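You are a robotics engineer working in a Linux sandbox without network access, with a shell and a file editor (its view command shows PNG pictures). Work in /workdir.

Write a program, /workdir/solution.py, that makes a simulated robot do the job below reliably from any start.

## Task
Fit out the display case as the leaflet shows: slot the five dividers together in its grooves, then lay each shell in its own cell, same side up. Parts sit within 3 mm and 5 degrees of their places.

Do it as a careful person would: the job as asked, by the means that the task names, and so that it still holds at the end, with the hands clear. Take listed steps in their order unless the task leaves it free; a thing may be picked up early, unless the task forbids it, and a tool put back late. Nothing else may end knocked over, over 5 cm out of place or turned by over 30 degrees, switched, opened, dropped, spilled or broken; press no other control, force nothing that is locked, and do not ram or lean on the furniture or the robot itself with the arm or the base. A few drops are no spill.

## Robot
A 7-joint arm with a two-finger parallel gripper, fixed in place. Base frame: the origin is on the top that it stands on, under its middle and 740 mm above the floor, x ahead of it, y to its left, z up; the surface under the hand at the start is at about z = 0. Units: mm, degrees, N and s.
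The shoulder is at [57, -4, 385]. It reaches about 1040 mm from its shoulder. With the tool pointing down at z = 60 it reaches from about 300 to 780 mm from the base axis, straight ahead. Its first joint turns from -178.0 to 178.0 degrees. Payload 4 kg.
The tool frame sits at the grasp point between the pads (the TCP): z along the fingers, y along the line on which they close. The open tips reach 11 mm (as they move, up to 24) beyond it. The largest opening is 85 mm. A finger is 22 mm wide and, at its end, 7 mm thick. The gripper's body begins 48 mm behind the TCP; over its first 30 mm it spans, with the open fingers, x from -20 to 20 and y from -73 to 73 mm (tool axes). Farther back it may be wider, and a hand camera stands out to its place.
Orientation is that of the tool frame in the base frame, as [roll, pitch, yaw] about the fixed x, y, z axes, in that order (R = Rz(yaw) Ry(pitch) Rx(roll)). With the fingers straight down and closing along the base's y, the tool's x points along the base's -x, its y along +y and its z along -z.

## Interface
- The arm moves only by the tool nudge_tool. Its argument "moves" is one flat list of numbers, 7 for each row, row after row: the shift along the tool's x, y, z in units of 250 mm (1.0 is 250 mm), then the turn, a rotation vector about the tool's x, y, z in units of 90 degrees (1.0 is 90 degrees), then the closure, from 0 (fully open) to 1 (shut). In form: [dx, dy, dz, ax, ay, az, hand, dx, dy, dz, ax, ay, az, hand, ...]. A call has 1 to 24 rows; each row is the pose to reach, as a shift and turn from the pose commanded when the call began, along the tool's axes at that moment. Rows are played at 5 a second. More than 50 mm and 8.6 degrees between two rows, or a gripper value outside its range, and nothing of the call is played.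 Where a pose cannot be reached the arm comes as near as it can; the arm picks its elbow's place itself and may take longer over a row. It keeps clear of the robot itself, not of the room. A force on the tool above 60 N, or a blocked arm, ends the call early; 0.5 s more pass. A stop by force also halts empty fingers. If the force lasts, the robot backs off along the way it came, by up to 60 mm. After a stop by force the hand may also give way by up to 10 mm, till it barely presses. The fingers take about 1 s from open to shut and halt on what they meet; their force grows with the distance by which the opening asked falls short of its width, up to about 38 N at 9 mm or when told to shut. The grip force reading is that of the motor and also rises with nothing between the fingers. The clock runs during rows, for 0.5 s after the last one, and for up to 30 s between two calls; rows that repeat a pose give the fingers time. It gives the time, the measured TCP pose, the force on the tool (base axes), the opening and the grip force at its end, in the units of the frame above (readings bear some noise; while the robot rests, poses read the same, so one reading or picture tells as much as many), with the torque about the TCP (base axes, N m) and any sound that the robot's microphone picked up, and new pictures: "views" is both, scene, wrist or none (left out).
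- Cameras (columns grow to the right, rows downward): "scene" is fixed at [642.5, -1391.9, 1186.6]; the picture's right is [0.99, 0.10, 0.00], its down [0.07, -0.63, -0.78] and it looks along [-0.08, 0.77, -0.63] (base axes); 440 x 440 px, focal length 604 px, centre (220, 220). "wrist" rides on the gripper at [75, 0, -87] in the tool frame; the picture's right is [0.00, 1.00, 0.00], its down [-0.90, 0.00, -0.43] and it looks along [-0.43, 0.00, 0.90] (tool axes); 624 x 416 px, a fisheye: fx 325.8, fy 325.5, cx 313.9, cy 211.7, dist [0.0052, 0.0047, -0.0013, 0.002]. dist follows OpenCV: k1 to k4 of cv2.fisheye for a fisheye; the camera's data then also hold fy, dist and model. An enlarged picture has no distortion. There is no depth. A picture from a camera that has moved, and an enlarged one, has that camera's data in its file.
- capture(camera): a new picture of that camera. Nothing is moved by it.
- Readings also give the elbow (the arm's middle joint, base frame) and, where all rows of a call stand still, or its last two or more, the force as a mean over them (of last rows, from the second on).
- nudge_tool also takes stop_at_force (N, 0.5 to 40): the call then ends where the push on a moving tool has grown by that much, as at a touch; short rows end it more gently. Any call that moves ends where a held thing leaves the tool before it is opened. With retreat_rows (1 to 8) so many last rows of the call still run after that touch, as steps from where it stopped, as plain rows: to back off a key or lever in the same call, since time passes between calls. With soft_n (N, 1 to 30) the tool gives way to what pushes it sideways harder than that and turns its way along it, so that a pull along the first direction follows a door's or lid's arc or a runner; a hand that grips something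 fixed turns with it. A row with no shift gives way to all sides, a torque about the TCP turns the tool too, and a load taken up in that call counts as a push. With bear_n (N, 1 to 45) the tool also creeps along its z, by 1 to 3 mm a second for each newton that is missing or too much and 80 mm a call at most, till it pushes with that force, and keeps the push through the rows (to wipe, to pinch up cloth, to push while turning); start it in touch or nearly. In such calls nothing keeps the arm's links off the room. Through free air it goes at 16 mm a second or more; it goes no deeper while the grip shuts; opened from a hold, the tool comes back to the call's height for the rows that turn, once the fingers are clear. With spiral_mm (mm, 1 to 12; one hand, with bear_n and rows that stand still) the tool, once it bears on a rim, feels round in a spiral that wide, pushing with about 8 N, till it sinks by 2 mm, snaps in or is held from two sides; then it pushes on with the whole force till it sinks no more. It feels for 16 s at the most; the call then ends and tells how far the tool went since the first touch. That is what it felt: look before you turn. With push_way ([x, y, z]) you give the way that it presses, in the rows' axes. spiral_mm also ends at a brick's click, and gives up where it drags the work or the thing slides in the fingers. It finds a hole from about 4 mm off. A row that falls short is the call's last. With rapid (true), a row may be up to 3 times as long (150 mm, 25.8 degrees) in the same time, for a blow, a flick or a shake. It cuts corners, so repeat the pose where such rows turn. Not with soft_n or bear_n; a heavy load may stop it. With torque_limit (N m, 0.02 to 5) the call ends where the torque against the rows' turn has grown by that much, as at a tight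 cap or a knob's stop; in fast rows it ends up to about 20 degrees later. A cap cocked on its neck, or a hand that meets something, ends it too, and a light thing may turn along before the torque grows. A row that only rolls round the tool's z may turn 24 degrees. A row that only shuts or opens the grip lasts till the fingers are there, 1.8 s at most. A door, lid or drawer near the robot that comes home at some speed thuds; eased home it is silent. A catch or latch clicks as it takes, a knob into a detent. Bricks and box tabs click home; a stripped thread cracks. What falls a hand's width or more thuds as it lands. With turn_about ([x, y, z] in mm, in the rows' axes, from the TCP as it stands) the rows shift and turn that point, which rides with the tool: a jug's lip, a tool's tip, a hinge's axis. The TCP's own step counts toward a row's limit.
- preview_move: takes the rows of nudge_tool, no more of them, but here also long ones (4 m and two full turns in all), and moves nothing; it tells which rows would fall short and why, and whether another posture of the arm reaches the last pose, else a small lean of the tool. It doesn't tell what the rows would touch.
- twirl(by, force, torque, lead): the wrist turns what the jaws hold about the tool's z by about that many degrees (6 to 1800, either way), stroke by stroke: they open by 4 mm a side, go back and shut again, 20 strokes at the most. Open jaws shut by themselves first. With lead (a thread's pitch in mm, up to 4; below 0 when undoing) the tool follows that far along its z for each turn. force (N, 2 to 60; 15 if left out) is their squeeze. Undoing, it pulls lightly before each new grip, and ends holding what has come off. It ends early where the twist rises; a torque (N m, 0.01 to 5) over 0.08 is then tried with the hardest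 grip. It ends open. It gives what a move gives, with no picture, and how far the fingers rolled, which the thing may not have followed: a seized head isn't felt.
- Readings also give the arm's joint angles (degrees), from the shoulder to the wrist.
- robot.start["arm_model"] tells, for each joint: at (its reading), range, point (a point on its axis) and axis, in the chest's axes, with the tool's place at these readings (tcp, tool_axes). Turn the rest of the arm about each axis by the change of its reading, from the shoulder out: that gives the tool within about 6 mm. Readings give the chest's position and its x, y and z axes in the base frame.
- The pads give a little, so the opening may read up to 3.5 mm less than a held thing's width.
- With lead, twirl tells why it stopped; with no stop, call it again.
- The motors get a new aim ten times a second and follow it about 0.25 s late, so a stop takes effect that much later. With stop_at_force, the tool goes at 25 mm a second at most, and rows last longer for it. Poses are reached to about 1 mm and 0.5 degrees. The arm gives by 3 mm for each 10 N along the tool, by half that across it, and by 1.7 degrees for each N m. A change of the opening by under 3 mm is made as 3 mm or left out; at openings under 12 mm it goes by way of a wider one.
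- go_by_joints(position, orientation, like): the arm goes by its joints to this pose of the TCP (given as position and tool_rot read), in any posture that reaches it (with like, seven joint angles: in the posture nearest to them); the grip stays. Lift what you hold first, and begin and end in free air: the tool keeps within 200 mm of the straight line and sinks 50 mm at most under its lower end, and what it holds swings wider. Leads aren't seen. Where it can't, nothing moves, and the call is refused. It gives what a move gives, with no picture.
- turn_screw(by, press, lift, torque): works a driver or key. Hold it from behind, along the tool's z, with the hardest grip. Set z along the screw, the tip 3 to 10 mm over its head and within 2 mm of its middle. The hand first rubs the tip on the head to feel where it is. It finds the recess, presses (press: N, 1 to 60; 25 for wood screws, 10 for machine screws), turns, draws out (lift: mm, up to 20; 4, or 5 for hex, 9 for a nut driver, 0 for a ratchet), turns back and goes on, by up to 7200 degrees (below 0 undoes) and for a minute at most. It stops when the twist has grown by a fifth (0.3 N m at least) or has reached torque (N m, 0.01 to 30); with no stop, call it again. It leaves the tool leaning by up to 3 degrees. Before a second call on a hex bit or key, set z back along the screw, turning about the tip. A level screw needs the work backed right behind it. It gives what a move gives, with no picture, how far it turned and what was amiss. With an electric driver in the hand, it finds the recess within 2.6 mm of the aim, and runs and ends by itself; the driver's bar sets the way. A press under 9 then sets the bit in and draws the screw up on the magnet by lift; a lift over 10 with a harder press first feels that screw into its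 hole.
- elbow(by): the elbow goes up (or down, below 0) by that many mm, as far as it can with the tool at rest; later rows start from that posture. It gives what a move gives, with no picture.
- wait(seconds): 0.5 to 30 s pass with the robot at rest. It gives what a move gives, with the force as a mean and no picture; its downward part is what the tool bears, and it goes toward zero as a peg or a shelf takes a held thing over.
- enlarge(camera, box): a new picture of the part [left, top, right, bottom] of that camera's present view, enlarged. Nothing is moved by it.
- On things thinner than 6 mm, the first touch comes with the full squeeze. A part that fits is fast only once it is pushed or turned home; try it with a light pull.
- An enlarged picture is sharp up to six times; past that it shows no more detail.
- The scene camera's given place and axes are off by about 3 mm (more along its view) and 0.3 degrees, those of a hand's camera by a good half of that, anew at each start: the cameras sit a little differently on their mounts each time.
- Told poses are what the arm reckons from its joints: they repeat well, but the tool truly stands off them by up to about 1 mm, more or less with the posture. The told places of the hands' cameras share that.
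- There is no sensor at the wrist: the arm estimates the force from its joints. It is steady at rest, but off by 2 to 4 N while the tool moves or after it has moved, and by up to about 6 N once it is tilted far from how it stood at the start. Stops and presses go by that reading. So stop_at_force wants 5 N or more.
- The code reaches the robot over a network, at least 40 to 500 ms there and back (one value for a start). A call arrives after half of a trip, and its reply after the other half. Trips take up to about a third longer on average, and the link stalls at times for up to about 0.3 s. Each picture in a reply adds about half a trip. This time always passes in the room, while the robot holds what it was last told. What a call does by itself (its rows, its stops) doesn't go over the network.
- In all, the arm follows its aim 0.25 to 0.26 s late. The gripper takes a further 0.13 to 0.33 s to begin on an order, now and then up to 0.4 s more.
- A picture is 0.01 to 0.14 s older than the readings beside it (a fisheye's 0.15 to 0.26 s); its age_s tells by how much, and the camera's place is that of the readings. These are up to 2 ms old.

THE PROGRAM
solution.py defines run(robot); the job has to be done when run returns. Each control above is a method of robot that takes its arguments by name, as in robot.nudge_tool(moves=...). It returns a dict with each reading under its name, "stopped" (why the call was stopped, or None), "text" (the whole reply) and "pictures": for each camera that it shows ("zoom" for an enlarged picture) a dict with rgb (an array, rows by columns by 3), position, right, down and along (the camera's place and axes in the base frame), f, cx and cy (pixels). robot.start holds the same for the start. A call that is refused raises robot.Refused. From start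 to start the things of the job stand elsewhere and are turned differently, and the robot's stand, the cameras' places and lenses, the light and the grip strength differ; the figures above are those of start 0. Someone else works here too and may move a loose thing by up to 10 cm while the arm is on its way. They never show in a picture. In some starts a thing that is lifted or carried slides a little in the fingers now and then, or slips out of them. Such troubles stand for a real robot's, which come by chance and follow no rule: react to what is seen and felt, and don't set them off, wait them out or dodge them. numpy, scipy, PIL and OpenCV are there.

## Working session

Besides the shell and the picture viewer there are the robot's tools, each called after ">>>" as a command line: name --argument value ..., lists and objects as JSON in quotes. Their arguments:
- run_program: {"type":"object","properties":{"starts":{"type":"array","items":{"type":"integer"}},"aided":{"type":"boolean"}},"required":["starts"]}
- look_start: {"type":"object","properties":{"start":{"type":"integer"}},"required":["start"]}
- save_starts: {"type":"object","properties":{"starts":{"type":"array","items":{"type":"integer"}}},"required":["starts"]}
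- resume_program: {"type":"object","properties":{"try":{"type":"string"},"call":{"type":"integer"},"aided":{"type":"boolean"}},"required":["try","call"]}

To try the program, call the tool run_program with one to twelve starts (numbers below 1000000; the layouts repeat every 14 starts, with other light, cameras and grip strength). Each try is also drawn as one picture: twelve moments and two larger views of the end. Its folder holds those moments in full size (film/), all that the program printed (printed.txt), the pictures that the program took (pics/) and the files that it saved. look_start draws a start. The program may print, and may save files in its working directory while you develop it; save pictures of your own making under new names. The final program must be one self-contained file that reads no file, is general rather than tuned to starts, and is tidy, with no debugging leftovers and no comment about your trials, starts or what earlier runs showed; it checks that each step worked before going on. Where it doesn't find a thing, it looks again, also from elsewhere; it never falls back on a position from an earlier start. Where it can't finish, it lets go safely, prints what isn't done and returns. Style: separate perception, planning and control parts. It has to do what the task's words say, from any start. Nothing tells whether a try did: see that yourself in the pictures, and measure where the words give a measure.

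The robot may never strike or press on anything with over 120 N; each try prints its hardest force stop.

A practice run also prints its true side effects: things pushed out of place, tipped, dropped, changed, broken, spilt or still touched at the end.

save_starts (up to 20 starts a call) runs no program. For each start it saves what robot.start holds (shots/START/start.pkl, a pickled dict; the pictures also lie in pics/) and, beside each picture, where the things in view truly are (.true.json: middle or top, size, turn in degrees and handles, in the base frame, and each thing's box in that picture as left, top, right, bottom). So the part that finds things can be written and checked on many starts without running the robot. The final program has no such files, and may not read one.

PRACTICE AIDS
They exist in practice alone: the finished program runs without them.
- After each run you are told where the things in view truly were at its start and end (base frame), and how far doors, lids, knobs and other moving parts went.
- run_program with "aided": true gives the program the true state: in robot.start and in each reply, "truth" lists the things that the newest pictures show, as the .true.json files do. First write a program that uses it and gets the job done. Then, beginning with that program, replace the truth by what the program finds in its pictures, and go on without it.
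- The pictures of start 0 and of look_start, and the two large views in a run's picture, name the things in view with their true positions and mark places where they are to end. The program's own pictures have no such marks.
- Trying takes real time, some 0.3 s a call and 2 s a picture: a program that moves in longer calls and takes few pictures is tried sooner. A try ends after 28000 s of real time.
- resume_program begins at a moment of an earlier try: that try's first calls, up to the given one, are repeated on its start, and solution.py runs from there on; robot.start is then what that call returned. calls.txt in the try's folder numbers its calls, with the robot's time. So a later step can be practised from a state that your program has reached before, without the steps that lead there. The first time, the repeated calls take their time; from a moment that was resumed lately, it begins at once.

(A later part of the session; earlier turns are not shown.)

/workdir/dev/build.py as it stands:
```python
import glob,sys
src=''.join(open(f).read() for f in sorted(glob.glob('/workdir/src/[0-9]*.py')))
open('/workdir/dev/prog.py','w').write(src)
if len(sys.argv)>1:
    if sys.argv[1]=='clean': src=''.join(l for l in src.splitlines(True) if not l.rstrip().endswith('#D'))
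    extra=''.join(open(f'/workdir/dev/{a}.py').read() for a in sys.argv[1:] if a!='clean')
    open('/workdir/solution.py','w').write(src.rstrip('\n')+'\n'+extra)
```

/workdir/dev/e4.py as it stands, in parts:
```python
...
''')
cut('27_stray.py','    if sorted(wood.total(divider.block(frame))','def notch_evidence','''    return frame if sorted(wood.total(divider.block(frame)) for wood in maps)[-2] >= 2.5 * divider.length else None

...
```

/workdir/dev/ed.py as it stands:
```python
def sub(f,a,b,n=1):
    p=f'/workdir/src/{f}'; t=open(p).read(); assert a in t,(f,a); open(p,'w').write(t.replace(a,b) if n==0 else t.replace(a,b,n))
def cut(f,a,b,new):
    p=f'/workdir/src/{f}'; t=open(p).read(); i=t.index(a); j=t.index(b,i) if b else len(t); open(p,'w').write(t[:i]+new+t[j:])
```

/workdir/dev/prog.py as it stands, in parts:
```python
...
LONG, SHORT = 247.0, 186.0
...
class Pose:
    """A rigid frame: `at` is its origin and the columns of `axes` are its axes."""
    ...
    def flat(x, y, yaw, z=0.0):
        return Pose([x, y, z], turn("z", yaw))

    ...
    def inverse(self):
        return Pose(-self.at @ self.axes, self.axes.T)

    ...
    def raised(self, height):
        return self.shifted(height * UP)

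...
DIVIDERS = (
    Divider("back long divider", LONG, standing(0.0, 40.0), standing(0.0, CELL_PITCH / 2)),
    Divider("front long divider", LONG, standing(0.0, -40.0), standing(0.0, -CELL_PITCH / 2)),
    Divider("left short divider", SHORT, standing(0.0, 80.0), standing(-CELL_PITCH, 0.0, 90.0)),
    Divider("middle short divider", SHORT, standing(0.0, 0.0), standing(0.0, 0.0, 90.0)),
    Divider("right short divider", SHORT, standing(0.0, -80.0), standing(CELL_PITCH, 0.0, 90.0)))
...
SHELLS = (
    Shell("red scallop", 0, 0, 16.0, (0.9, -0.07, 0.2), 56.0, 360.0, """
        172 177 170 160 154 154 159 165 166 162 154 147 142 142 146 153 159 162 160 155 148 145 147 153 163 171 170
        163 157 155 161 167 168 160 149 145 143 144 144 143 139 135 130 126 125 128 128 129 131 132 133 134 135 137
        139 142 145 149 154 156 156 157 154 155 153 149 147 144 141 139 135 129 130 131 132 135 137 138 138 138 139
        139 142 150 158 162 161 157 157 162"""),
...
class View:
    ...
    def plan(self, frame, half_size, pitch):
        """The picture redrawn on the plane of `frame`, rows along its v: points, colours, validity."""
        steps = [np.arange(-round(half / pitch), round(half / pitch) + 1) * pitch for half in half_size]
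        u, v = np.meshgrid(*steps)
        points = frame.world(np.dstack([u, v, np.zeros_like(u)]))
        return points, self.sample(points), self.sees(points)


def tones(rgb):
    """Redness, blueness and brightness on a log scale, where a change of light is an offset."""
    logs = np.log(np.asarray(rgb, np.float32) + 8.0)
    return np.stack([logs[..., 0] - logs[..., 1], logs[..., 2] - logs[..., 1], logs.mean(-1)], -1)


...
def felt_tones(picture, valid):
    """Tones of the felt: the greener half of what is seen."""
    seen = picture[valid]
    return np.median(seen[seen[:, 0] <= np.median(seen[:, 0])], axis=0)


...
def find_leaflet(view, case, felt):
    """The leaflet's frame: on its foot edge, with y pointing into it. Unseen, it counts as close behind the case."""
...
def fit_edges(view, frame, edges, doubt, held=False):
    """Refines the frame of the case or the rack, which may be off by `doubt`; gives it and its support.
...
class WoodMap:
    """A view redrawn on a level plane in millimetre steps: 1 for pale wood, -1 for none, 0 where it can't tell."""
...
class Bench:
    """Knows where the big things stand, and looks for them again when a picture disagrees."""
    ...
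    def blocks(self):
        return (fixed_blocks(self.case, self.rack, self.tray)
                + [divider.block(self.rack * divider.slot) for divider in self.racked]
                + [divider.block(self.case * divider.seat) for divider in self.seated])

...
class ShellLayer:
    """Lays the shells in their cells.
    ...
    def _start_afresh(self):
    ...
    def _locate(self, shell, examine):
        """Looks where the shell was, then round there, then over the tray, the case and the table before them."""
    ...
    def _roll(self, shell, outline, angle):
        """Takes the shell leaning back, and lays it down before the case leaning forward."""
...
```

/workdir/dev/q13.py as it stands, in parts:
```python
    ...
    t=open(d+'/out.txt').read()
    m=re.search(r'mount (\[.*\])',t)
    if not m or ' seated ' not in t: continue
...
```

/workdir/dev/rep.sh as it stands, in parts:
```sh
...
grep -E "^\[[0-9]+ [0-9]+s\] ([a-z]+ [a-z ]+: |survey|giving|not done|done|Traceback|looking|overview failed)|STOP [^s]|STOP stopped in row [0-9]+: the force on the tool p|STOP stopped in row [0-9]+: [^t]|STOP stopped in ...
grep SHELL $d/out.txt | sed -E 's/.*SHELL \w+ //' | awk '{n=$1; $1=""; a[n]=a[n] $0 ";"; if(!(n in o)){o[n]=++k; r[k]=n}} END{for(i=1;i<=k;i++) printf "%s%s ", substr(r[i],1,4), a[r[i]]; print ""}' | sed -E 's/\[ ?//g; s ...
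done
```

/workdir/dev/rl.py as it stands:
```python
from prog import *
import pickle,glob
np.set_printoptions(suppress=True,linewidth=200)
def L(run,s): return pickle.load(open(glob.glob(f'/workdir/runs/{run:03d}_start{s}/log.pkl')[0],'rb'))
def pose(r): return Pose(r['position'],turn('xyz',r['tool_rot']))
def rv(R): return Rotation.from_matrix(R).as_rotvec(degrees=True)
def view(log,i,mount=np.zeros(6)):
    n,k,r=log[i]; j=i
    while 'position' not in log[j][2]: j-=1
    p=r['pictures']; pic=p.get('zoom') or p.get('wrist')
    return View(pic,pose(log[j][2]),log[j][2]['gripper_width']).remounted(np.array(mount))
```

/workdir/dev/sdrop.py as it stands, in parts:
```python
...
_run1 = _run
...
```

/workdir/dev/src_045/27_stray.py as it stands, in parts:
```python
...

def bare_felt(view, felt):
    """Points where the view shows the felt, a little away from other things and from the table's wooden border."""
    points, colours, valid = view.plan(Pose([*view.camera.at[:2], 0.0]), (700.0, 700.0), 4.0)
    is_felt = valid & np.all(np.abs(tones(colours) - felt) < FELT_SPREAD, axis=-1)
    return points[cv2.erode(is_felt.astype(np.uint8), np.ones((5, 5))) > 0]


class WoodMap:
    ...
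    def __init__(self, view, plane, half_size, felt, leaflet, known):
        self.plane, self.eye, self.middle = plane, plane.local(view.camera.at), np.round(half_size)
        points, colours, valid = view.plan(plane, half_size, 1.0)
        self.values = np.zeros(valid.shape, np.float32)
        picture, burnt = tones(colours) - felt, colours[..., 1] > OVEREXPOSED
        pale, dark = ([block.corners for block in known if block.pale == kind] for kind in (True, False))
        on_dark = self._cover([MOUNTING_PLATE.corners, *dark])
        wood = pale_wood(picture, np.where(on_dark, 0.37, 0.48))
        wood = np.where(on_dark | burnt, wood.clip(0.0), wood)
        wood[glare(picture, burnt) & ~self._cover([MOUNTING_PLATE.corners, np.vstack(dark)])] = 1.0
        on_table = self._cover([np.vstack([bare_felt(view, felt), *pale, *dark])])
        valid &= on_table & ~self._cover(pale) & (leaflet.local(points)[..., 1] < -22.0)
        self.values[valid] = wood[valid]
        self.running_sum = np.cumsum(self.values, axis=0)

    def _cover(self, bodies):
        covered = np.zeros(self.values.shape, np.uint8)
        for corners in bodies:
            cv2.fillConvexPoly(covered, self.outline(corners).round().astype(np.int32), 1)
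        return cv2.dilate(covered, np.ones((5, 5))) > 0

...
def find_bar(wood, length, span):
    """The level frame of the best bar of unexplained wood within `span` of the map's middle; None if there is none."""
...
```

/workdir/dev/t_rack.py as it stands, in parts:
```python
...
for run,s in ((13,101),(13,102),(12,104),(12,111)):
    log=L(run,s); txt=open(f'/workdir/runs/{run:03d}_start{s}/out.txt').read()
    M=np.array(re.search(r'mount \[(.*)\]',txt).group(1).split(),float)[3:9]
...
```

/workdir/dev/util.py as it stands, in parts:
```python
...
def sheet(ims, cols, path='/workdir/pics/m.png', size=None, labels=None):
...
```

```bash
cd /workdir/dev; sed -i -E "s/sub\('([0-9]+_[a-z]+)'/sub('\1.py'/" e6.py; python3 e6.py; python3 build.py harness sdrop; grep -n "fit_divider" prog.py; cat > q15.py <<'E'
from rl import *
from util import sheet
import prog
log=L(45,585); mount=[-0.3, 2.12, -0.32, -0.11, 0.04, 0.08]
b=Bench(None); b.case=Pose.flat(477.3,-75.3,-42.1); b.rack=Pose.flat(240,187,-39.6); b.tray=Pose.flat(677,-256,-45)
v=view(log,231,mount); _,c,val=v.plan(b.case,(300.,300.),6.); b.felt=felt_tones(tones(c),val); b.leaflet=find_leaflet(v,b.case,b.felt)
b.racked={DIVIDERS[4]}; b.seated=set(DIVIDERS[:3])
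ims=[]
for i in (234,237,243):
    v=view(log,i,mount); pl=b.case.raised(15)
    w=WoodMap(v,pl,(160.,130.),b.felt,b.leaflet,b.blocks())
    _,c,_=v.plan(pl,(160.,130.),1.0)
    ims+=[c,(w.values+1)*127]
    t=tones(c)-b.felt
    print(i,c[130,150:171].astype(int).tolist()); print(t[130,150:171].round(2).T)
sheet(ims,2,size=640)
E
python3 q15.py
```

```text
705:def fit_divider(view, divider, length, doubt, contrast):
719:        frame, support = fit_divider(view, divider, length, doubt, contrast)
1928:        frame, support = fit_divider(view, self.arm.pose * self.hold, length, 0.5, ANY_CHANGE_OF_TONE)
234 [[104, 87, 65], [101, 84, 62], [100, 82, 60], [97, 80, 59], [91, 74, 52], [88, 69, 47], [106, 88, 65], [153, 137, 115], [225, 215, 194], [254, 252, 236], [255, 255, 244], [255, 254, 241], [254, 253, 234], [249, 239, 215], [231, 216, 189], [216, 198, 170], [214, 195, 166], [219, 201, 172], [223, 205, 177], [226, 207, 178], [228, 209, 180]]
[[ 0.27  0.27  0.29  0.28  0.29  0.32  0.28  0.21  0.15  0.11  0.1   0.1   0.11  0.14  0.17  0.18  0.19  0.19  0.19  0.19  0.19]
 [-0.11 -0.11 -0.11 -0.12 -0.15 -0.17 -0.11 -0.01  0.06  0.09  0.11  0.1   0.08  0.05  0.03  0.01  0.    0.01  0.01  0.01  0.01]
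 [-0.   -0.03 -0.05 -0.08 -0.15 -0.21  0.01  0.43  0.86  1.02  1.03  1.03  1.02  0.96  0.86  0.78  0.77  0.8   0.82  0.83  0.84]]
237 [[60, 54, 49], [60, 54, 49], [60, 55, 50], [60, 55, 50], [60, 55, 50], [61, 56, 51], [61, 56, 51], [61, 56, 51], [60, 56, 51], [60, 56, 51], [60, 56, 51], [60, 56, 51], [60, 56, 51], [60, 56, 51], [60, 56, 51], [59, 55, 50], [59, 55, 50], [59, 55, 50], [59, 55, 49], [59, 54, 49], [60, 54, 49]]
[[ 0.19  0.19  0.19  0.18  0.18  0.18  0.18  0.17  0.17  0.17  0.17  0.17  0.16  0.16  0.16  0.17  0.17  0.17  0.18  0.18  0.19]
 [ 0.07  0.07  0.07  0.07  0.07  0.07  0.08  0.08  0.08  0.08  0.08  0.08  0.08  0.08  0.08  0.07  0.07  0.07  0.07  0.07  0.06]
 [-0.39 -0.39 -0.38 -0.38 -0.37 -0.37 -0.37 -0.37 -0.37 -0.37 -0.37 -0.37 -0.37 -0.37 -0.37 -0.38 -0.38 -0.38 -0.39 -0.39 -0.39]]
243 [[117, 96, 71], [115, 94, 68], [112, 92, 65], [104, 84, 57], [93, 73, 45], [105, 85, 53], [146, 129, 92], [219, 205, 162], [254, 249, 207], [255, 255, 218], [255, 252, 214], [255, 253, 220], [246, 237, 208], [223, 209, 181], [206, 191, 163], [206, 190, 163], [215, 199, 170], [218, 201, 173], [218, 199, 173], [219, 201, 174], [222, 204, 176]]
[[ 0.29  0.29  0.29  0.3   0.33  0.3   0.22  0.17  0.12  0.1   0.11  0.11  0.14  0.16  0.18  0.18  0.18  0.18  0.19  0.19  0.18]
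 [-0.12 -0.14 -0.15 -0.19 -0.26 -0.26 -0.16 -0.07 -0.02  0.01  0.    0.02  0.03  0.02  0.01  0.01  0.01  0.02  0.02  0.02  0.01]
 [ 0.09  0.07  0.04 -0.05 -0.19 -0.07  0.33  0.78  0.97  1.    0.99  1.    0.95  0.83  0.74  0.74  0.78  0.8   0.79  0.8   0.81]]
```

View /workdir/pics/m.png

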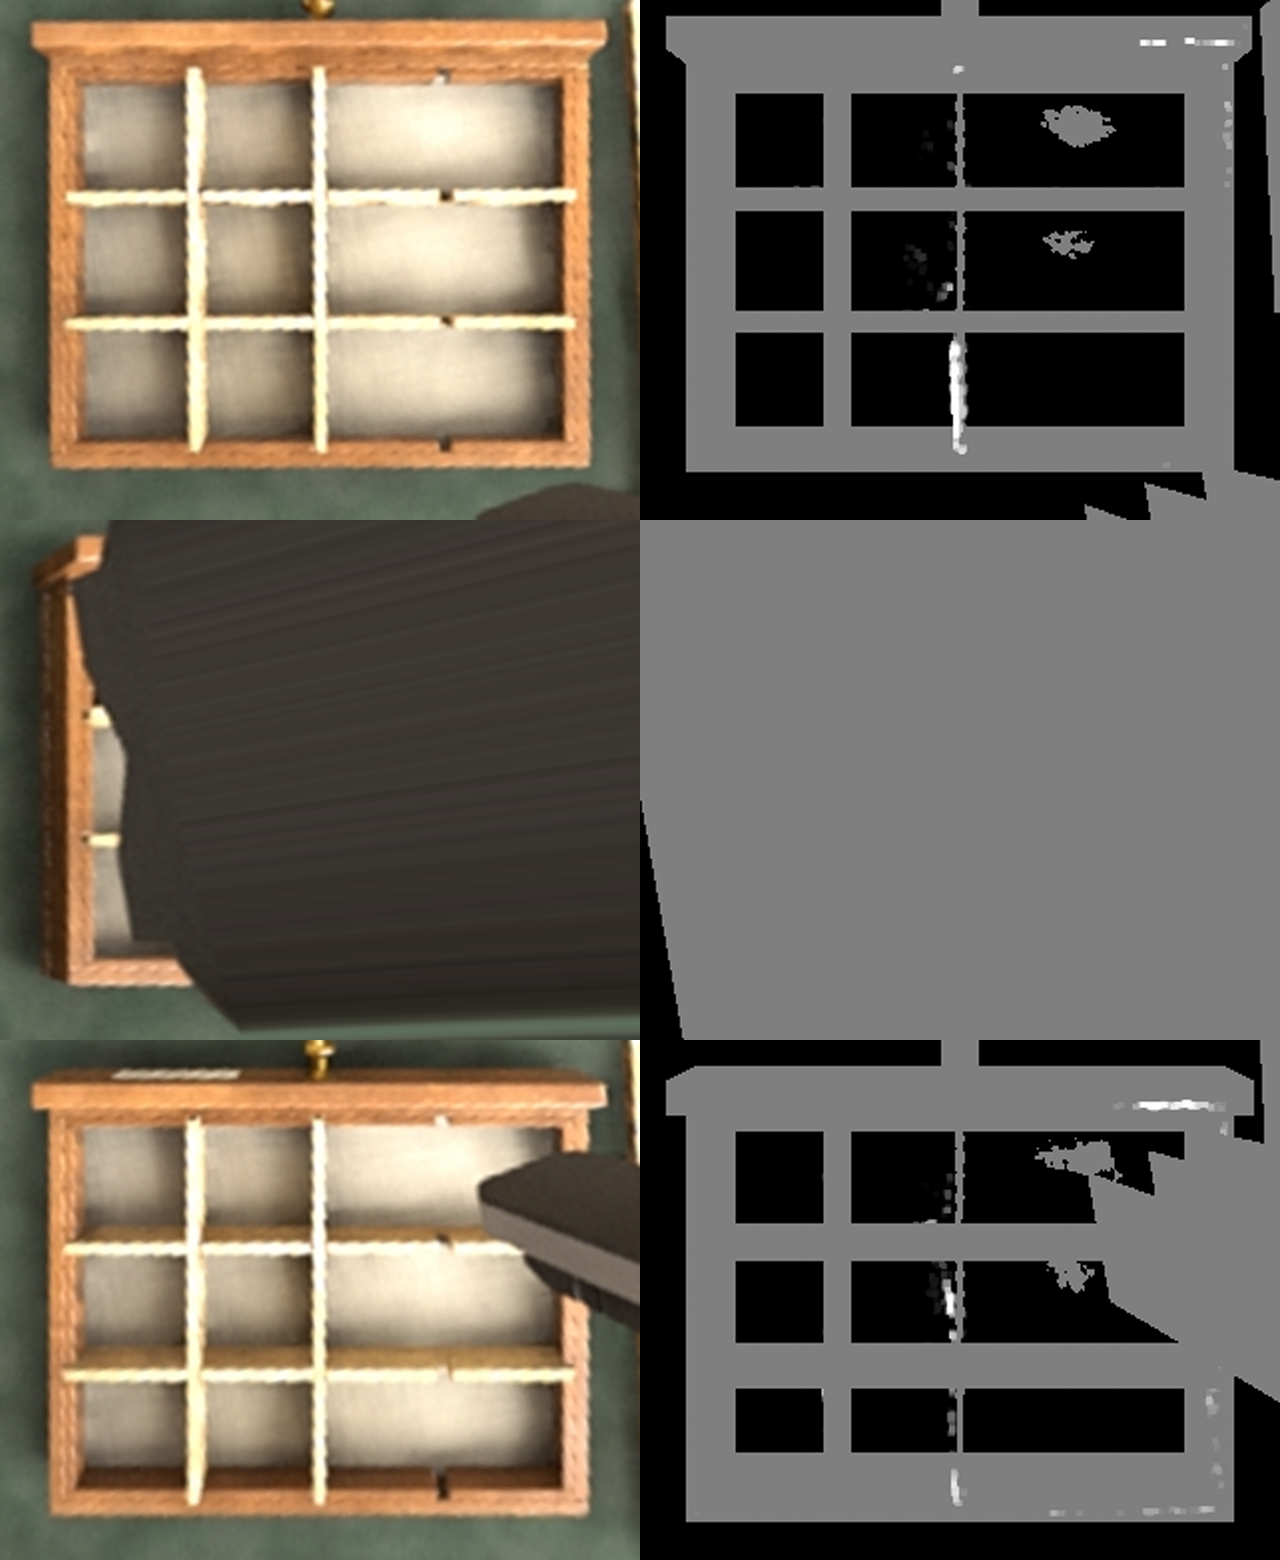

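```bash
cd /workdir/dev; cat > e7.py <<'E'
from ed import *
sub('27_stray.py','''def bare_felt(''','''def ridges(picture):
    """Where the tones show a bright line as narrow as a divider's top; that stands out even on the case's floor."""
    light = picture[..., 2].astype(np.float32)
    return (light > 0.65) & (cv2.morphologyEx(light, cv2.MORPH_TOPHAT, np.ones((13, 13))) > 0.1)


def bare_felt(''')
sub('27_stray.py','''        on_table = self._cover([np''','''        wood[ridges(picture) & ~on_dark] = 1.0
        on_table = self._cover([np''')
E
python3 e7.py; python3 build.py harness sdrop; cat > q15.py <<'E'
from rl import *
from util import sheet
import re
ims=[]
for run,s,calls,seated in ((45,585,(234,240,150,7),3),(45,584,(7,),0),(45,586,(7,),0),(45,587,(7,),0),(42,574,(),0)):
    if not calls: continue
    log=L(run,s); t=open(f'/workdir/runs/{run:03d}_start{s}/out.txt').read(); mount=eval(re.search(r'mount (\[.*\])',t).group(1))[3:9]
    m=re.search(r'\[(\d+) \S+ overview \S+ \S+ (.*)',t); P=eval('['+m.group(2).replace(') (','),(')+']'); i0=int(m.group(1))
    b=Bench(None); b.case,b.rack,b.tray=[Pose.flat(*p) for p in P[:3]]
    v=view(log,i0,mount); b.case=fit_edges(v,b.case,case_edges,4.0)[0]; _,c,val=v.plan(b.case,(300.,300.),6.); b.felt=felt_tones(tones(c),val); b.leaflet=find_leaflet(v,b.case,b.felt)
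    for i in calls:
        n={7:0,150:2}.get(i,seated); b.racked=set(DIVIDERS[n+(n>0):]); b.seated=set(DIVIDERS[:n])
        v=view(log,i0 if i==7 else i,mount); pl=b.case.raised(15)
        w=WoodMap(v,pl,(300.,300.),b.felt,b.leaflet,b.blocks()); bar=find_bar(w,SHORT,150.)
        print(s,i,bar and (b.case.inverse()*bar).at.round())
        ims+=[((w.values+1)*127)[150:450,100:500]]
sheet(ims,4)
E
python3 q15.py
```

```text
585 234 [ 0. 10. 15.]
585 240 [ 1. 10. 15.]
585 150 [-60.   8.  15.]
585 7 None
584 7 None
586 7 None
587 7 None
```

View /workdir/pics/m.png

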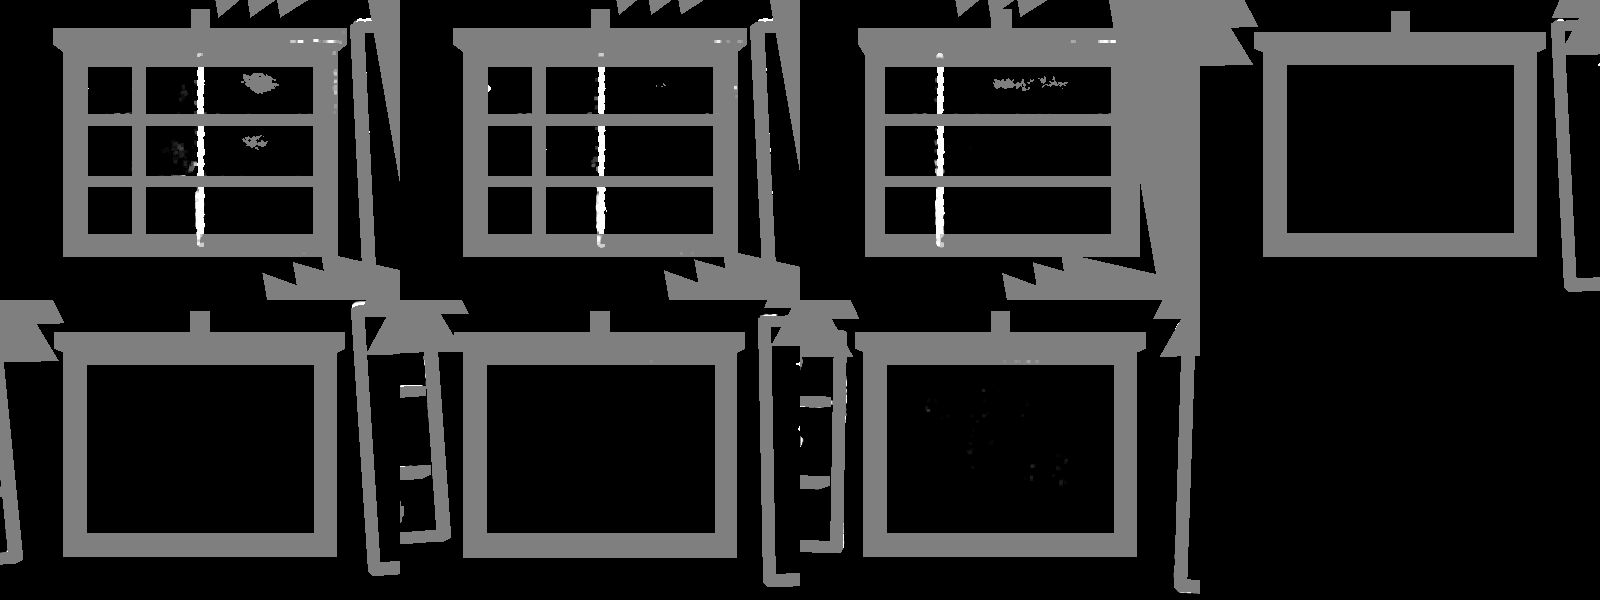

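```bash
cd /workdir/dev; cat > flip.py <<'E'

_flip = set()
_lay0 = ShellLayer._lay
def _lay1(self, shell, tolerance):
    if shell in _flip:
        _flip.discard(shell)
        try:
            self._locate(shell, self._inspect); self.fallen.add(shell)
            self._roll(shell, self._locate(shell, self._trace), 360 * _rng.random()); print('DROP flip', shell.name)
        except Failure as f:
            print('flip failed:', f); self._start_afresh()
    return _lay0(self, shell, tolerance)
ShellLayer._lay = _lay1
def _run(robot):
    global _rng
    _rng = np.random.default_rng(zlib.crc32(robot.start['pictures']['scene']['rgb'].tobytes()))
    _flip.update(SHELLS[i] for i in _rng.choice([0, 1, 2, 3, 8, 9], 2, replace=False))
    _todo.add(SHELLS[_rng.choice([4, 5, 7])])
    _run1(robot)
E
python3 build.py harness sdrop flip; rm ../runs/045_start58[467]/log.pkl
```

```text
(no output)
```

>>> run_program --starts '[585,588,589,590]' --aided true

```text
start 585: the program ran to its end; ended at 1316 s after 1092 calls; force stops 0; side effects: none; picture: runs/046_start585/film.png
truly, at the start (base frame, mm): display case middle [467.0, -87.0, 20.0], turned -42.0 degrees; long divider middle [213.0, 154.0, 19.0], turned -40.0 degrees; long divider middle [264.0, 215.0, 19.0], turned -40.0 degrees; short divider middle [188.0, 123.0, 19.0], turned -40.0 degrees; short divider middle [239.0, 184.0, 19.0], turned -40.0 degrees; short divider middle [290.0, 246.0, 19.0], turned -40.0 degrees; scallop shell middle [697.0, -236.0, 16.0], turned 29.0 degrees; cockle shell middle [655.0, -369.0, 19.0], turned 44.0 degrees; mussel shell middle [696.0, -147.0, 16.0], turned 53.0 degrees; clam shell middle [654.0, -280.0, 16.0], turned 68.0 degrees; whelk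 shell middle [786.0, -238.0, 18.0], turned 27.0 degrees; snail shell middle [564.0, -279.0, 19.0], turned 20.0 degrees; turret shell middle [699.0, -325.0, 16.0], turned 55.0 degrees; periwinkle shell middle [741.0, -193.0, 18.0], turned 40.0 degrees; urchin shell middle [608.0, -235.0, 18.0], turned 31.0 degrees; tiger cowrie shell middle [743.0, -282.0, 18.0], turned 66.0 degrees
truly, at the end (base frame, mm): display case middle [467.0, -86.0, 20.0], turned -42.0 degrees; long divider middle [457.0, -97.0, 19.0], turned -42.0 degrees; long divider middle [497.0, -52.0, 19.0], turned -42.0 degrees; short divider middle [522.0, -115.0, 19.0], turned 48.0 degrees; short divider middle [477.0, -74.0, 19.0], turned 48.0 degrees; short divider middle [432.0, -34.0, 19.0], turned 48.0 degrees; scallop shell middle [450.0, 32.0, 16.0], turned 18.0 degrees; cockle shell middle [495.0, -8.0, 19.0], turned 18.0 degrees; mussel shell middle [540.0, -49.0, 16.0], turned 18.0 degrees; clam shell middle [586.0, -90.0, 16.0], turned 18.0 degrees; whelk shell middle [410.0, -14.0, 18.0], turned 17.0 degrees; snail shell middle [455.0, -56.0, 19.0], turned 16.0 degrees; turret shell middle [500.0, -95.0, 16.0], turned 18.0 degrees; periwinkle shell middle [694.0, -131.0, 18.0], turned -24.0 degrees; urchin shell middle [369.0, -59.0, 18.0], turned 19.0 degrees; tiger cowrie shell middle [413.0, -99.0, 18.0], turned 17.0 degrees
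[1091 1313s] SHELL teal turban [1.1 0.7] -0.1
[1092 1316s] not done: black periwinkle

start 588: the program ran to its end; ended at 3761 s after 3205 calls; force stops 0; side effects: none; picture: runs/046_start588/film.png
truly, at the start (base frame, mm): display case middle [472.0, -66.0, 20.0], turned -46.0 degrees; long divider middle [195.0, 161.0, 19.0], turned -42.0 degrees; long divider middle [249.0, 221.0, 19.0], turned -42.0 degrees; short divider middle [168.0, 131.0, 19.0], turned -42.0 degrees; short divider middle [222.0, 191.0, 19.0], turned -42.0 degrees; short divider middle [275.0, 250.0, 19.0], turned -42.0 degrees; scallop shell middle [697.0, -236.0, 16.0], turned 29.0 degrees; cockle shell middle [655.0, -369.0, 19.0], turned 44.0 degrees; mussel shell middle [696.0, -147.0, 16.0], turned 53.0 degrees; clam shell middle [654.0, -280.0, 16.0], turned 68.0 degrees; whelk shell middle [786.0, -238.0, 18.0], turned 27.0 degrees; snail shell middle [564.0, -279.0, 19.0], turned 20.0 degrees; turret shell middle [699.0, -325.0, 16.0], turned 55.0 degrees; periwinkle shell middle [741.0, -193.0, 18.0], turned 40.0 degrees; urchin shell middle [608.0, -235.0, 18.0], turned 31.0 degrees; tiger cowrie shell middle [743.0, -282.0, 18.0], turned 66.0 degrees
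truly, at the end (base frame, mm): display case middle [518.0, -51.0, 20.0], turned 6.0 degrees; long divider middle [519.0, -66.0, 19.0], turned 6.0 degrees; long divider middle [513.0, -5.0, 19.0], turned 6.0 degrees; short divider middle [577.0, -29.0, 19.0], turned 96.0 degrees; short divider middle [516.0, -36.0, 19.0], turned 96.0 degrees; short divider middle [455.0, -43.0, 19.0], turned 96.0 degrees; scallop shell middle [431.0, 6.0, 16.0], turned 91.0 degrees; cockle shell middle [555.0, -78.0, 20.0], turned -122.0 degrees; mussel shell middle [540.0, 29.0, 16.0], turned 66.0 degrees; clam shell middle [600.0, 35.0, 16.0], turned 66.0 degrees; whelk shell middle [426.0, -47.0, 18.0], turned 66.0 degrees; snail shell middle [486.0, -40.0, 19.0], turned 65.0 degrees; turret shell middle [546.0, -32.0, 16.0], turned 65.0 degrees; periwinkle shell middle [560.0, -242.0, 8.0], turned 7.0 degrees; urchin shell middle [433.0, -106.0, 18.0], turned -7.0 degrees; tiger cowrie shell middle [577.0, -269.0, 18.0], turned 148.0 degrees
[3204 3756s] SHELL teal turban [-1.1  0.4] -0.4
[3205 3760s] not done: red scallop, white cockle, black periwinkle, tiger cowrie, pink conch

start 589: the program ran to its end; ended at 2377 s after 2086 calls; force stops 0; side effects: none; picture: runs/046_start589/film.png
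truly, at the start (base frame, mm): display case middle [465.0, -75.0, 20.0], turned -41.0 degrees; long divider middle [213.0, 135.0, 19.0], turned -23.0 degrees; long divider middle [244.0, 208.0, 19.0], turned -23.0 degrees; short divider middle [198.0, 98.0, 19.0], turned -23.0 degrees; short divider middle [229.0, 171.0, 19.0], turned -23.0 degrees; short divider middle [260.0, 245.0, 19.0], turned -23.0 degrees; scallop shell middle [697.0, -236.0, 16.0], turned 29.0 degrees; cockle shell middle [655.0, -369.0, 19.0], turned 44.0 degrees; mussel shell middle [696.0, -147.0, 16.0], turned 53.0 degrees; clam shell middle [654.0, -280.0, 16.0], turned 68.0 degrees; whelk shell middle [786.0, -238.0, 18.0], turned 27.0 degrees; snail shell middle [564.0, -279.0, 19.0], turned 20.0 degrees; turret shell middle [699.0, -325.0, 16.0], turned 55.0 degrees; periwinkle shell middle [741.0, -193.0, 18.0], turned 40.0 degrees; urchin shell middle [608.0, -235.0, 18.0], turned 31.0 degrees; tiger cowrie shell middle [743.0, -282.0, 18.0], turned 66.0 degrees
truly, at the end (base frame, mm): display case middle [465.0, -75.0, 20.0], turned -41.0 degrees; long divider middle [455.0, -86.0, 19.0], turned -41.0 degrees; long divider middle [496.0, -40.0, 19.0], turned -41.0 degrees; short divider middle [522.0, -103.0, 19.0], turned 49.0 degrees; short divider middle [475.0, -63.0, 19.0], turned 49.0 degrees; short divider middle [429.0, -23.0, 19.0], turned 49.0 degrees; scallop shell middle [446.0, 43.0, 16.0], turned 18.0 degrees; cockle shell middle [493.0, 2.0, 19.0], turned 20.0 degrees; mussel shell middle [538.0, -38.0, 16.0], turned 19.0 degrees; clam shell middle [585.0, -76.0, 16.0], turned 18.0 degrees; whelk shell middle [457.0, -111.0, 15.0], turned -67.0 degrees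; snail shell middle [453.0, -44.0, 19.0], turned 18.0 degrees; turret shell middle [498.0, -83.0, 16.0], turned 19.0 degrees; periwinkle shell middle [545.0, -124.0, 18.0], turned 19.0 degrees; urchin shell middle [366.0, -50.0, 18.0], turned 20.0 degrees; tiger cowrie shell middle [413.0, -90.0, 18.0], turned 19.0 degrees
[2085 2374s] SHELL teal turban [-0.7  1. ] 0.5
[2086 2377s] not done: orange whelk, pink conch

start 590: the program ran to its end; ended at 1907 s after 1335 calls; force stops 0; side effects: none; picture: runs/046_start590/film.png
truly, at the start (base frame, mm): display case middle [373.0, 286.0, 20.0], turned -2.0 degrees; long divider middle [73.0, 258.0, 19.0], turned 1.0 degrees; long divider middle [72.0, 338.0, 19.0], turned 1.0 degrees; short divider middle [74.0, 218.0, 19.0], turned 1.0 degrees; short divider middle [72.0, 298.0, 19.0], turned 1.0 degrees; short divider middle [71.0, 378.0, 19.0], turned 1.0 degrees; scallop shell middle [660.0, 325.0, 16.0], turned 74.0 degrees; cockle shell middle [724.0, 202.0, 19.0], turned 89.0 degrees; mussel shell middle [596.0, 388.0, 16.0], turned 98.0 degrees; clam shell middle [660.0, 264.0, 16.0], turned 113.0 degrees; whelk shell middle [724.0, 387.0, 18.0], turned 72.0 degrees; snail shell middle [596.0, 202.0, 19.0], turned 65.0 degrees; turret shell middle [724.0, 264.0, 16.0], turned 100.0 degrees; periwinkle shell middle [660.0, 388.0, 18.0], turned 85.0 degrees; urchin shell middle [596.0, 264.0, 18.0], turned 76.0 degrees; tiger cowrie shell middle [724.0, 326.0, 18.0], turned 111.0 degrees
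truly, at the end (base frame, mm): display case middle [372.0, 286.0, 20.0], turned -2.0 degrees; long divider middle [371.0, 271.0, 19.0], turned -2.0 degrees; long divider middle [374.0, 332.0, 19.0], turned -2.0 degrees; short divider middle [433.0, 299.0, 19.0], turned 88.0 degrees; short divider middle [372.0, 302.0, 19.0], turned 88.0 degrees; short divider middle [311.0, 304.0, 19.0], turned 88.0 degrees; scallop shell middle [282.0, 366.0, 16.0], turned 56.0 degrees; cockle shell middle [345.0, 364.0, 19.0], turned 58.0 degrees; mussel shell middle [406.0, 362.0, 16.0], turned 56.0 degrees; clam shell middle [466.0, 360.0, 16.0], turned 57.0 degrees; whelk shell middle [282.0, 305.0, 18.0], turned 56.0 degrees; snail shell middle [343.0, 303.0, 19.0], turned 59.0 degrees; turret shell middle [406.0, 303.0, 13.0], turned 59.0 degrees; periwinkle shell middle [463.0, 298.0, 18.0], turned 57.0 degrees; urchin shell middle [279.0, 243.0, 18.0], turned -86.0 degrees; tiger cowrie shell middle [340.0, 241.0, 18.0], turned 57.0 degrees
[1334 1902s] SHELL teal turban [ 0.7 -0.1] 0.6
[1335 1906s] done
```

```bash
cd /workdir/dev; for s in 585 588 589 590; do echo == $s; grep -E "DROP|TRUE|\] [a-z]+ [a-z ]+: |overview" ../runs/046_start$s/out.txt | sed -E 's/^\[([0-9]+) [0-9]+s\] /\1 /; s/overview \S+ \S+ (\([^)]*\)).*/OV\1/; s/\.0//g' | awk '{k=$0; sub(/^[0-9]+ /,"",k); if(k ~ /^OV/){split(k,a,/[(, )]+/); if((a[2]-x)^2+(a[3]-y)^2<9) next; x=a[2]; y=a[3]} if(k ~ /^TRUE/){printf "T%s ", $3} else printf "\n%s | ", substr($0,1,70)}'; echo; done
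```

```text
== 585

7 OV(479, -73, -42.1) | 
307 DROP flip red scallop | T0 
420 DROP flip blue mussel | T165 T85 T0 
674 DROP black periwinkle row 0 of 6 [ 621.3 -160.3   80.9] | 
674 black periwinkle: the arm stopped on its way | T122 
728 black periwinkle: no grip is in reach | T122 
745 black periwinkle: no grip is in reach | T122 
762 black periwinkle: no grip is in reach | T122 
779 black periwinkle: no grip is in reach | T122 
796 black periwinkle: no grip is in reach | T122 
982 black periwinkle: no grip is in reach | T122 
999 black periwinkle: no grip is in reach | T122 
1016 black periwinkle: no grip is in reach | T122 
1033 black periwinkle: no grip is in reach | T122 
1050 black periwinkle: no grip is in reach | T122 
1067 black periwinkle: no grip is in reach | 
1092 not done: black periwinkle | 
== 588

6 OV(486, -51, -46.1) | 
81 front long divider: the arm stopped on its way | 
89 OV(483, -54, -46) | 
376 red scallop: the case is not where it was | 
384 OV(540, -10, 4.1) | 
388 red scallop: the case is not where it was | 
398 overview failed 0.4308086037635803 0.20168067226890757 | 
401 overview failed 0.41372978687286377 0.2976190476190476 | 
404 overview failed 0.3955649137496948 0.24468085106382978 | 
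404 looking again: the case can't be made out from above | 
408 red scallop: the case is not where it was | 
416 overview failed 0.4246896505355835 0.19130434782608696 | 
419 overview failed 0.4095704257488251 0.26744186046511625 | 
422 overview failed 0.3840140998363495 0.24468085106382978 | 
422 looking again: the case can't be made out from above | 
426 red scallop: the case is not where it was | 
434 overview failed 0.42684370279312134 0.14912280701754385 | 
437 overview failed 0.4099680185317993 0.29213483146067415 | 
440 overview failed 0.38784533739089966 0.2127659574468085 | 
440 looking again: the case can't be made out from above | 
448 overview failed 0.42345789074897766 0.16964285714285715 | 
451 overview failed 0.4085347056388855 0.2619047619047619 | 
454 overview failed 0.38330477476119995 0.26595744680851063 | 
454 flip failed: the case can't be made out from above | 
461 overview failed 0.43258002400398254 0.168141592920354 | 
464 overview failed 0.40974172949790955 0.26744186046511625 | 
467 overview failed 0.394173800945282 0.22340425531914893 | 
467 looking again: the case can't be made out from above | 
483 white cockle: it is nowhere to be seen | 
490 overview failed 0.42573946714401245 0.1826086956521739 | 
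493 overview failed 0.41217851638793945 0.28735632183908044 | 
496 overview failed 0.3925737142562866 0.22340425531914893 | 
496 looking again: the case can't be made out from above | T0 
513 white cockle: the fingers met something on their way down | 
521 overview failed 0.43929049372673035 0.2627118644067797 | 
524 OV(533, -16, 4.2) | 
544 white cockle: no place to look from is in reach | 
551 overview failed 0.44632038474082947 0.31666666666666665 | 
554 overview failed 0.4202880859375 0.3695652173913043 | 
557 overview failed 0.41141313314437866 0.2765957446808511 | 
557 looking again: the case can't be made out from above | 
577 white cockle: no place to look from is in reach | 
584 overview failed 0.439899742603302 0.30434782608695654 | 
607 white cockle: no place to look from is in reach | 
614 overview failed 0.44222792983055115 0.26956521739130435 | 
617 overview failed 0.41648149490356445 0.3626373626373626 | 
620 overview failed 0.4126763641834259 0.32978723404255317 | 
620 looking again: the case can't be made out from above | 
640 white cockle: no place to look from is in reach | 
647 overview failed 0.4372052252292633 0.2719298245614035 | 
668 OV(516, -35, 6) | 
713 yellow clam: no place to look from is in reach | 
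741 yellow clam: no place to look from is in reach | 
768 yellow clam: no place to look from is in reach | 
889 violet snail: the fingers met something on their way down | 
917 violet snail: no place to look from is in reach | 
944 violet snail: no place to look from is in reach | 
1051 DROP black periwinkle row 2 of 7 [630.7 -58.2  80.5] | 
1051 black periwinkle: the arm stopped on its way | T113 
1084 black periwinkle: the fingers met something on their way down | 
1112 black periwinkle: no place to look from is in reach | 
1139 black periwinkle: no place to look from is in reach | 
1166 black periwinkle: no place to look from is in reach | 
1193 black periwinkle: no place to look from is in reach | 
1235 green urchin: no place to look from is in reach | 
1263 green urchin: no place to look from is in reach | 
1290 green urchin: no place to look from is in reach | 
1317 green urchin: no place to look from is in reach | 
1344 green urchin: no place to look from is in reach | 
1371 green urchin: no place to look from is in reach | 
1415 DROP flip tiger cowrie | T90 T162 
1457 tiger cowrie: the fingers met something on their way down | 
1485 tiger cowrie: no place to look from is in reach | 
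1512 tiger cowrie: no place to look from is in reach | 
1539 tiger cowrie: no place to look from is in reach | 
1566 tiger cowrie: no place to look from is in reach | 
1593 tiger cowrie: no place to look from is in reach | 
1635 pink conch: no place to look from is in reach | 
1663 pink conch: no place to look from is in reach | 
1690 pink conch: no place to look from is in reach | 
1717 pink conch: no place to look from is in reach | 
1744 pink conch: no place to look from is in reach | 
1771 pink conch: no place to look from is in reach | 
1822 red scallop: no grip is in reach | 
1854 red scallop: no grip is in reach | 
1886 red scallop: no grip is in reach | 
1918 red scallop: no grip is in reach | 
1950 red scallop: no grip is in reach | T0 T0 
2033 white cockle: the fingers met something on their way down | 
2065 white cockle: the fingers met something on their way down | 
2099 white cockle: the arm stopped on its way | T11 
2122 white cockle: no grip is in reach | 
2141 white cockle: no grip is in reach | T113 
2218 black periwinkle: the fingers met something on their way down | T113 T122 T110 
2310 black periwinkle: no grip is in reach | T110 
2327 black periwinkle: no grip is in reach | T110 
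2344 black periwinkle: no grip is in reach | T110 
2361 black periwinkle: no grip is in reach | T110 
2378 black periwinkle: no grip is in reach | T155 
2446 tiger cowrie: the fingers met something on their way down | 
2475 tiger cowrie: no place to look from is in reach | 
2502 tiger cowrie: no place to look from is in reach | 
2529 tiger cowrie: no place to look from is in reach | 
2556 tiger cowrie: no place to look from is in reach | 
2583 tiger cowrie: no place to look from is in reach | 
2625 red scallop: no grip is in reach | 
2657 red scallop: no grip is in reach | 
2689 red scallop: no grip is in reach | 
2721 red scallop: no grip is in reach | 
2753 red scallop: no grip is in reach | 
2789 white cockle: no grip is in reach | 
2808 white cockle: no grip is in reach | 
2827 white cockle: no grip is in reach | 
2846 white cockle: no grip is in reach | 
2865 white cockle: no grip is in reach | T110 
2931 black periwinkle: no grip is in reach | T110 
2948 black periwinkle: no grip is in reach | T110 
2965 black periwinkle: no grip is in reach | T110 
2982 black periwinkle: no grip is in reach | T110 
2999 black periwinkle: no grip is in reach | T110 
3016 black periwinkle: no grip is in reach | 
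3049 tiger cowrie: no place to look from is in reach | 
3077 tiger cowrie: no place to look from is in reach | 
3104 tiger cowrie: no place to look from is in reach | 
3131 tiger cowrie: no place to look from is in reach | 
3158 tiger cowrie: no place to look from is in reach | 
3185 tiger cowrie: no place to look from is in reach | 
3205 not done: red scallop, white cockle, black periwinkle, tiger cowr | 
== 589

7 OV(478, -63, -40.9) | 
363 DROP flip blue mussel | T85 T88 
408 blue mussel: the arm stopped on its way | 
416 OV(475, -62, -40.8) | T88 T88 
464 blue mussel: the fingers missed it | T74 T0 
540 yellow clam: the fingers missed it | 
593 DROP orange whelk row 1 of 11 [ 631.5 -142.2   81.6] | 
593 orange whelk: the arm stopped on its way | T121 
627 orange whelk: the arm stopped on its way | T97 
651 orange whelk: the arm stopped on its way | T92 
673 orange whelk: the fingers missed it | T97 
707 orange whelk: no grip is in reach | T97 
724 orange whelk: no grip is in reach | 
869 DROP flip tiger cowrie | T67 T132 T0 T97 
1033 pink conch: it met something on its way down | 
1062 pink conch: it met something on its way down | 
1091 pink conch: it met something on its way down | 
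1120 pink conch: it met something on its way down | 
1149 pink conch: it met something on its way down | T97 
1213 orange whelk: no grip is in reach | T97 
1230 orange whelk: no grip is in reach | T97 
1247 orange whelk: no grip is in reach | T97 
1264 orange whelk: no grip is in reach | T97 
1281 orange whelk: no grip is in reach | T97 
1298 orange whelk: no grip is in reach | T97 
1351 pink conch: it met something on its way down | 
1380 pink conch: it met something on its way down | 
1409 pink conch: it met something on its way down | 
1438 pink conch: it met something on its way down | 
1467 pink conch: it met something on its way down | T97 
1514 orange whelk: no grip is in reach | T97 
1531 orange whelk: no grip is in reach | T97 
1548 orange whelk: no grip is in reach | T97 
1565 orange whelk: no grip is in reach | T97 
1582 orange whelk: no grip is in reach | T97 
1599 orange whelk: no grip is in reach | T97 
1652 pink conch: it met something on its way down | 
1681 pink conch: it met something on its way down | 
1710 pink conch: it met something on its way down | 
1739 pink conch: it met something on its way down | 
1768 pink conch: it met something on its way down | T97 
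1815 orange whelk: no grip is in reach | T97 
1832 orange whelk: no grip is in reach | T97 
1849 orange whelk: no grip is in reach | T97 
1866 orange whelk: no grip is in reach | T97 
1883 orange whelk: no grip is in reach | T97 
1900 orange whelk: no grip is in reach | T97 
1953 pink conch: it met something on its way down | 
1982 pink conch: it met something on its way down | 
2011 pink conch: it met something on its way down | 
2040 pink conch: it met something on its way down | 
2069 pink conch: it met something on its way down | 
2086 not done: orange whelk, pink conch | 
== 590

6 OV(375, 303, -2.1) | 
212 right short divider: the arm can't get down to it | 
304 OV(372, 303, -2.2) | 
361 DROP flip white cockle | T136 T172 T106 T172 T0 
602 violet snail: the fingers missed it | 
634 DROP violet snail row 2 of 8 [422.1 278.7  80.5] | 
634 violet snail: the arm stopped on its way | T67 T67 T108 T0 
786 cream turret: the arm stopped on its way | T117 
809 cream turret: the arm stopped on its way | T117 
908 cream turret: no place to look from is in reach | T117 
954 cream turret: the fingers missed it | T117 
1050 DROP flip green urchin | T180 T81 T0 
```

```bash
cd /workdir/dev; awk -F'[][ ]' '$2>=345 && $2<=400' ../runs/046_start588/out.txt | cut -c1-150; grep "overview 0" ../runs/046_start588/out.txt | sed -n '5,9p' | cut -c1-150; cat > q12.py <<'E'
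from rl import *
from util import sheet
import sys
log=L(int(sys.argv[1]),int(sys.argv[2]))
ims=[];lab=[]
for i in map(int,sys.argv[3:]):
    for j in range(i,i-9,-1):
        r=log[j][2]
        if isinstance(r,dict) and r.get('pictures',{}).get('wrist'):
            ims.append(r['pictures']['wrist']['rgb']);lab.append(j);break
sheet(ims,2,labels=lab,size=624)
last=None
for j,(n,k,r) in enumerate(log):
    if isinstance(r,dict):
        for t in r.get('truth',[]):
            if 'case' in t['name']:
                p=np.array([*t['middle'],t.get('turn',t.get('turned',0))])
                if last is None or np.abs(p-last).max()>2.5: print(j,p,t.get('tilt')); last=p
E
python3 q12.py 46 588 368 376 384 668
```

```text
[345 552s]    fit red scallop [ 696.5 -236.3] -31.6 0.68 1.0
[347 554s]    grip red scallop -220 0 31.3
[351 563s]    gripped 0.3 [0.5 0.5 0.4] [ 0.2 -0.1  0.3] [-11.   75.8  29.   46.  -31.4  63.9 -38. ]
[354 568s]    case [ 0.45 -1.27] -0.1 0.83
[356 572s]    placed -0.5 [-0.8 -1.5  3. ] [-0.6 -0.4  0.5] [ 21.   52.4  19.7 114.9 -48.   21.1 -49.2]
[362 582s]    case [0.13 0.55] 0.03 0.94
[363 582s]    fit red scallop [464.4  51.5] -55.6 0.72 0.97
[363 582s] SHELL red scallop [ 1.3 -0.8] -9.4
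[368 595s]    gripped -0.5 [1.1 2.4 0.8] [-0.2 -0.1  0.1] [ 20.5  52.4  19.2 115.  -47.8  20.7 -48.9]
[370 598s]    placed -0.5 [-0.4  1.   1.9] [-0.1 -0.1  0.1] [ 19.4  52.1  17.2 114.8 -44.2  19.8 -42.9]
[376 608s]    case [ 0.01 -0.47] 0.24 0.02
[376 608s] red scallop: the case is not where it was
[384 618s]    rack [-5.89 -0.12] -0.2 0.69
[384 618s] overview 0.39 0.44 (540.0, -10.0, 4.1) (222.0, 194.0, -42.2) (773.0, -205.0, -52.0) (0.0, 145.0, -0.0)
[388 627s]    case [ 0.04 -0.  ] -0.92 0.01
[388 627s] red scallop: the case is not where it was
[392 647s]    parked [ -2.7  28.    5.3  85.9  -2.7  66.4 102.5]
[398 654s] overview failed 0.4308086037635803 0.20168067226890757
[524 816s] overview 0.42 0.38 (533.0, -16.0, 4.2) (221.0, 193.0, -41.7) (1080.0, 1.0, 45.0) (0.0, 145.0, -0.0)
[587 854s] overview 0.42 0.38 (533.0, -15.0, 4.7) (221.0, 193.0, -41.9) (1088.0, -9.0, 46.0) (0.0, 145.0, 0.0)
[650 892s] overview 0.42 0.41 (533.0, -16.0, 4.4) (221.0, 192.0, -42.0) (1082.0, -3.0, 46.0) (0.0, 145.0, 0.0)
[668 919s] overview 0.65 0.64 (516.0, -35.0, 6.0) (5.0, -264.0, 87.0) (1060.0, 21.0, 45.0) (0.0, 145.0, 0.0)
[686 943s] overview 0.67 0.73 (516.0, -36.0, 6.0) (-0.0, -261.0, 91.0) (1055.0, 25.0, 45.0) (0.0, 145.0, -0.0)Traceback (most recent call last):
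  File "/workdir/dev/q12.py", line 17, in <module>
    p=np.array([*t['middle'],t.get('turn',t.get('turned',0))])
                 ~^^^^^^^^^^
KeyError: 'middle'
```

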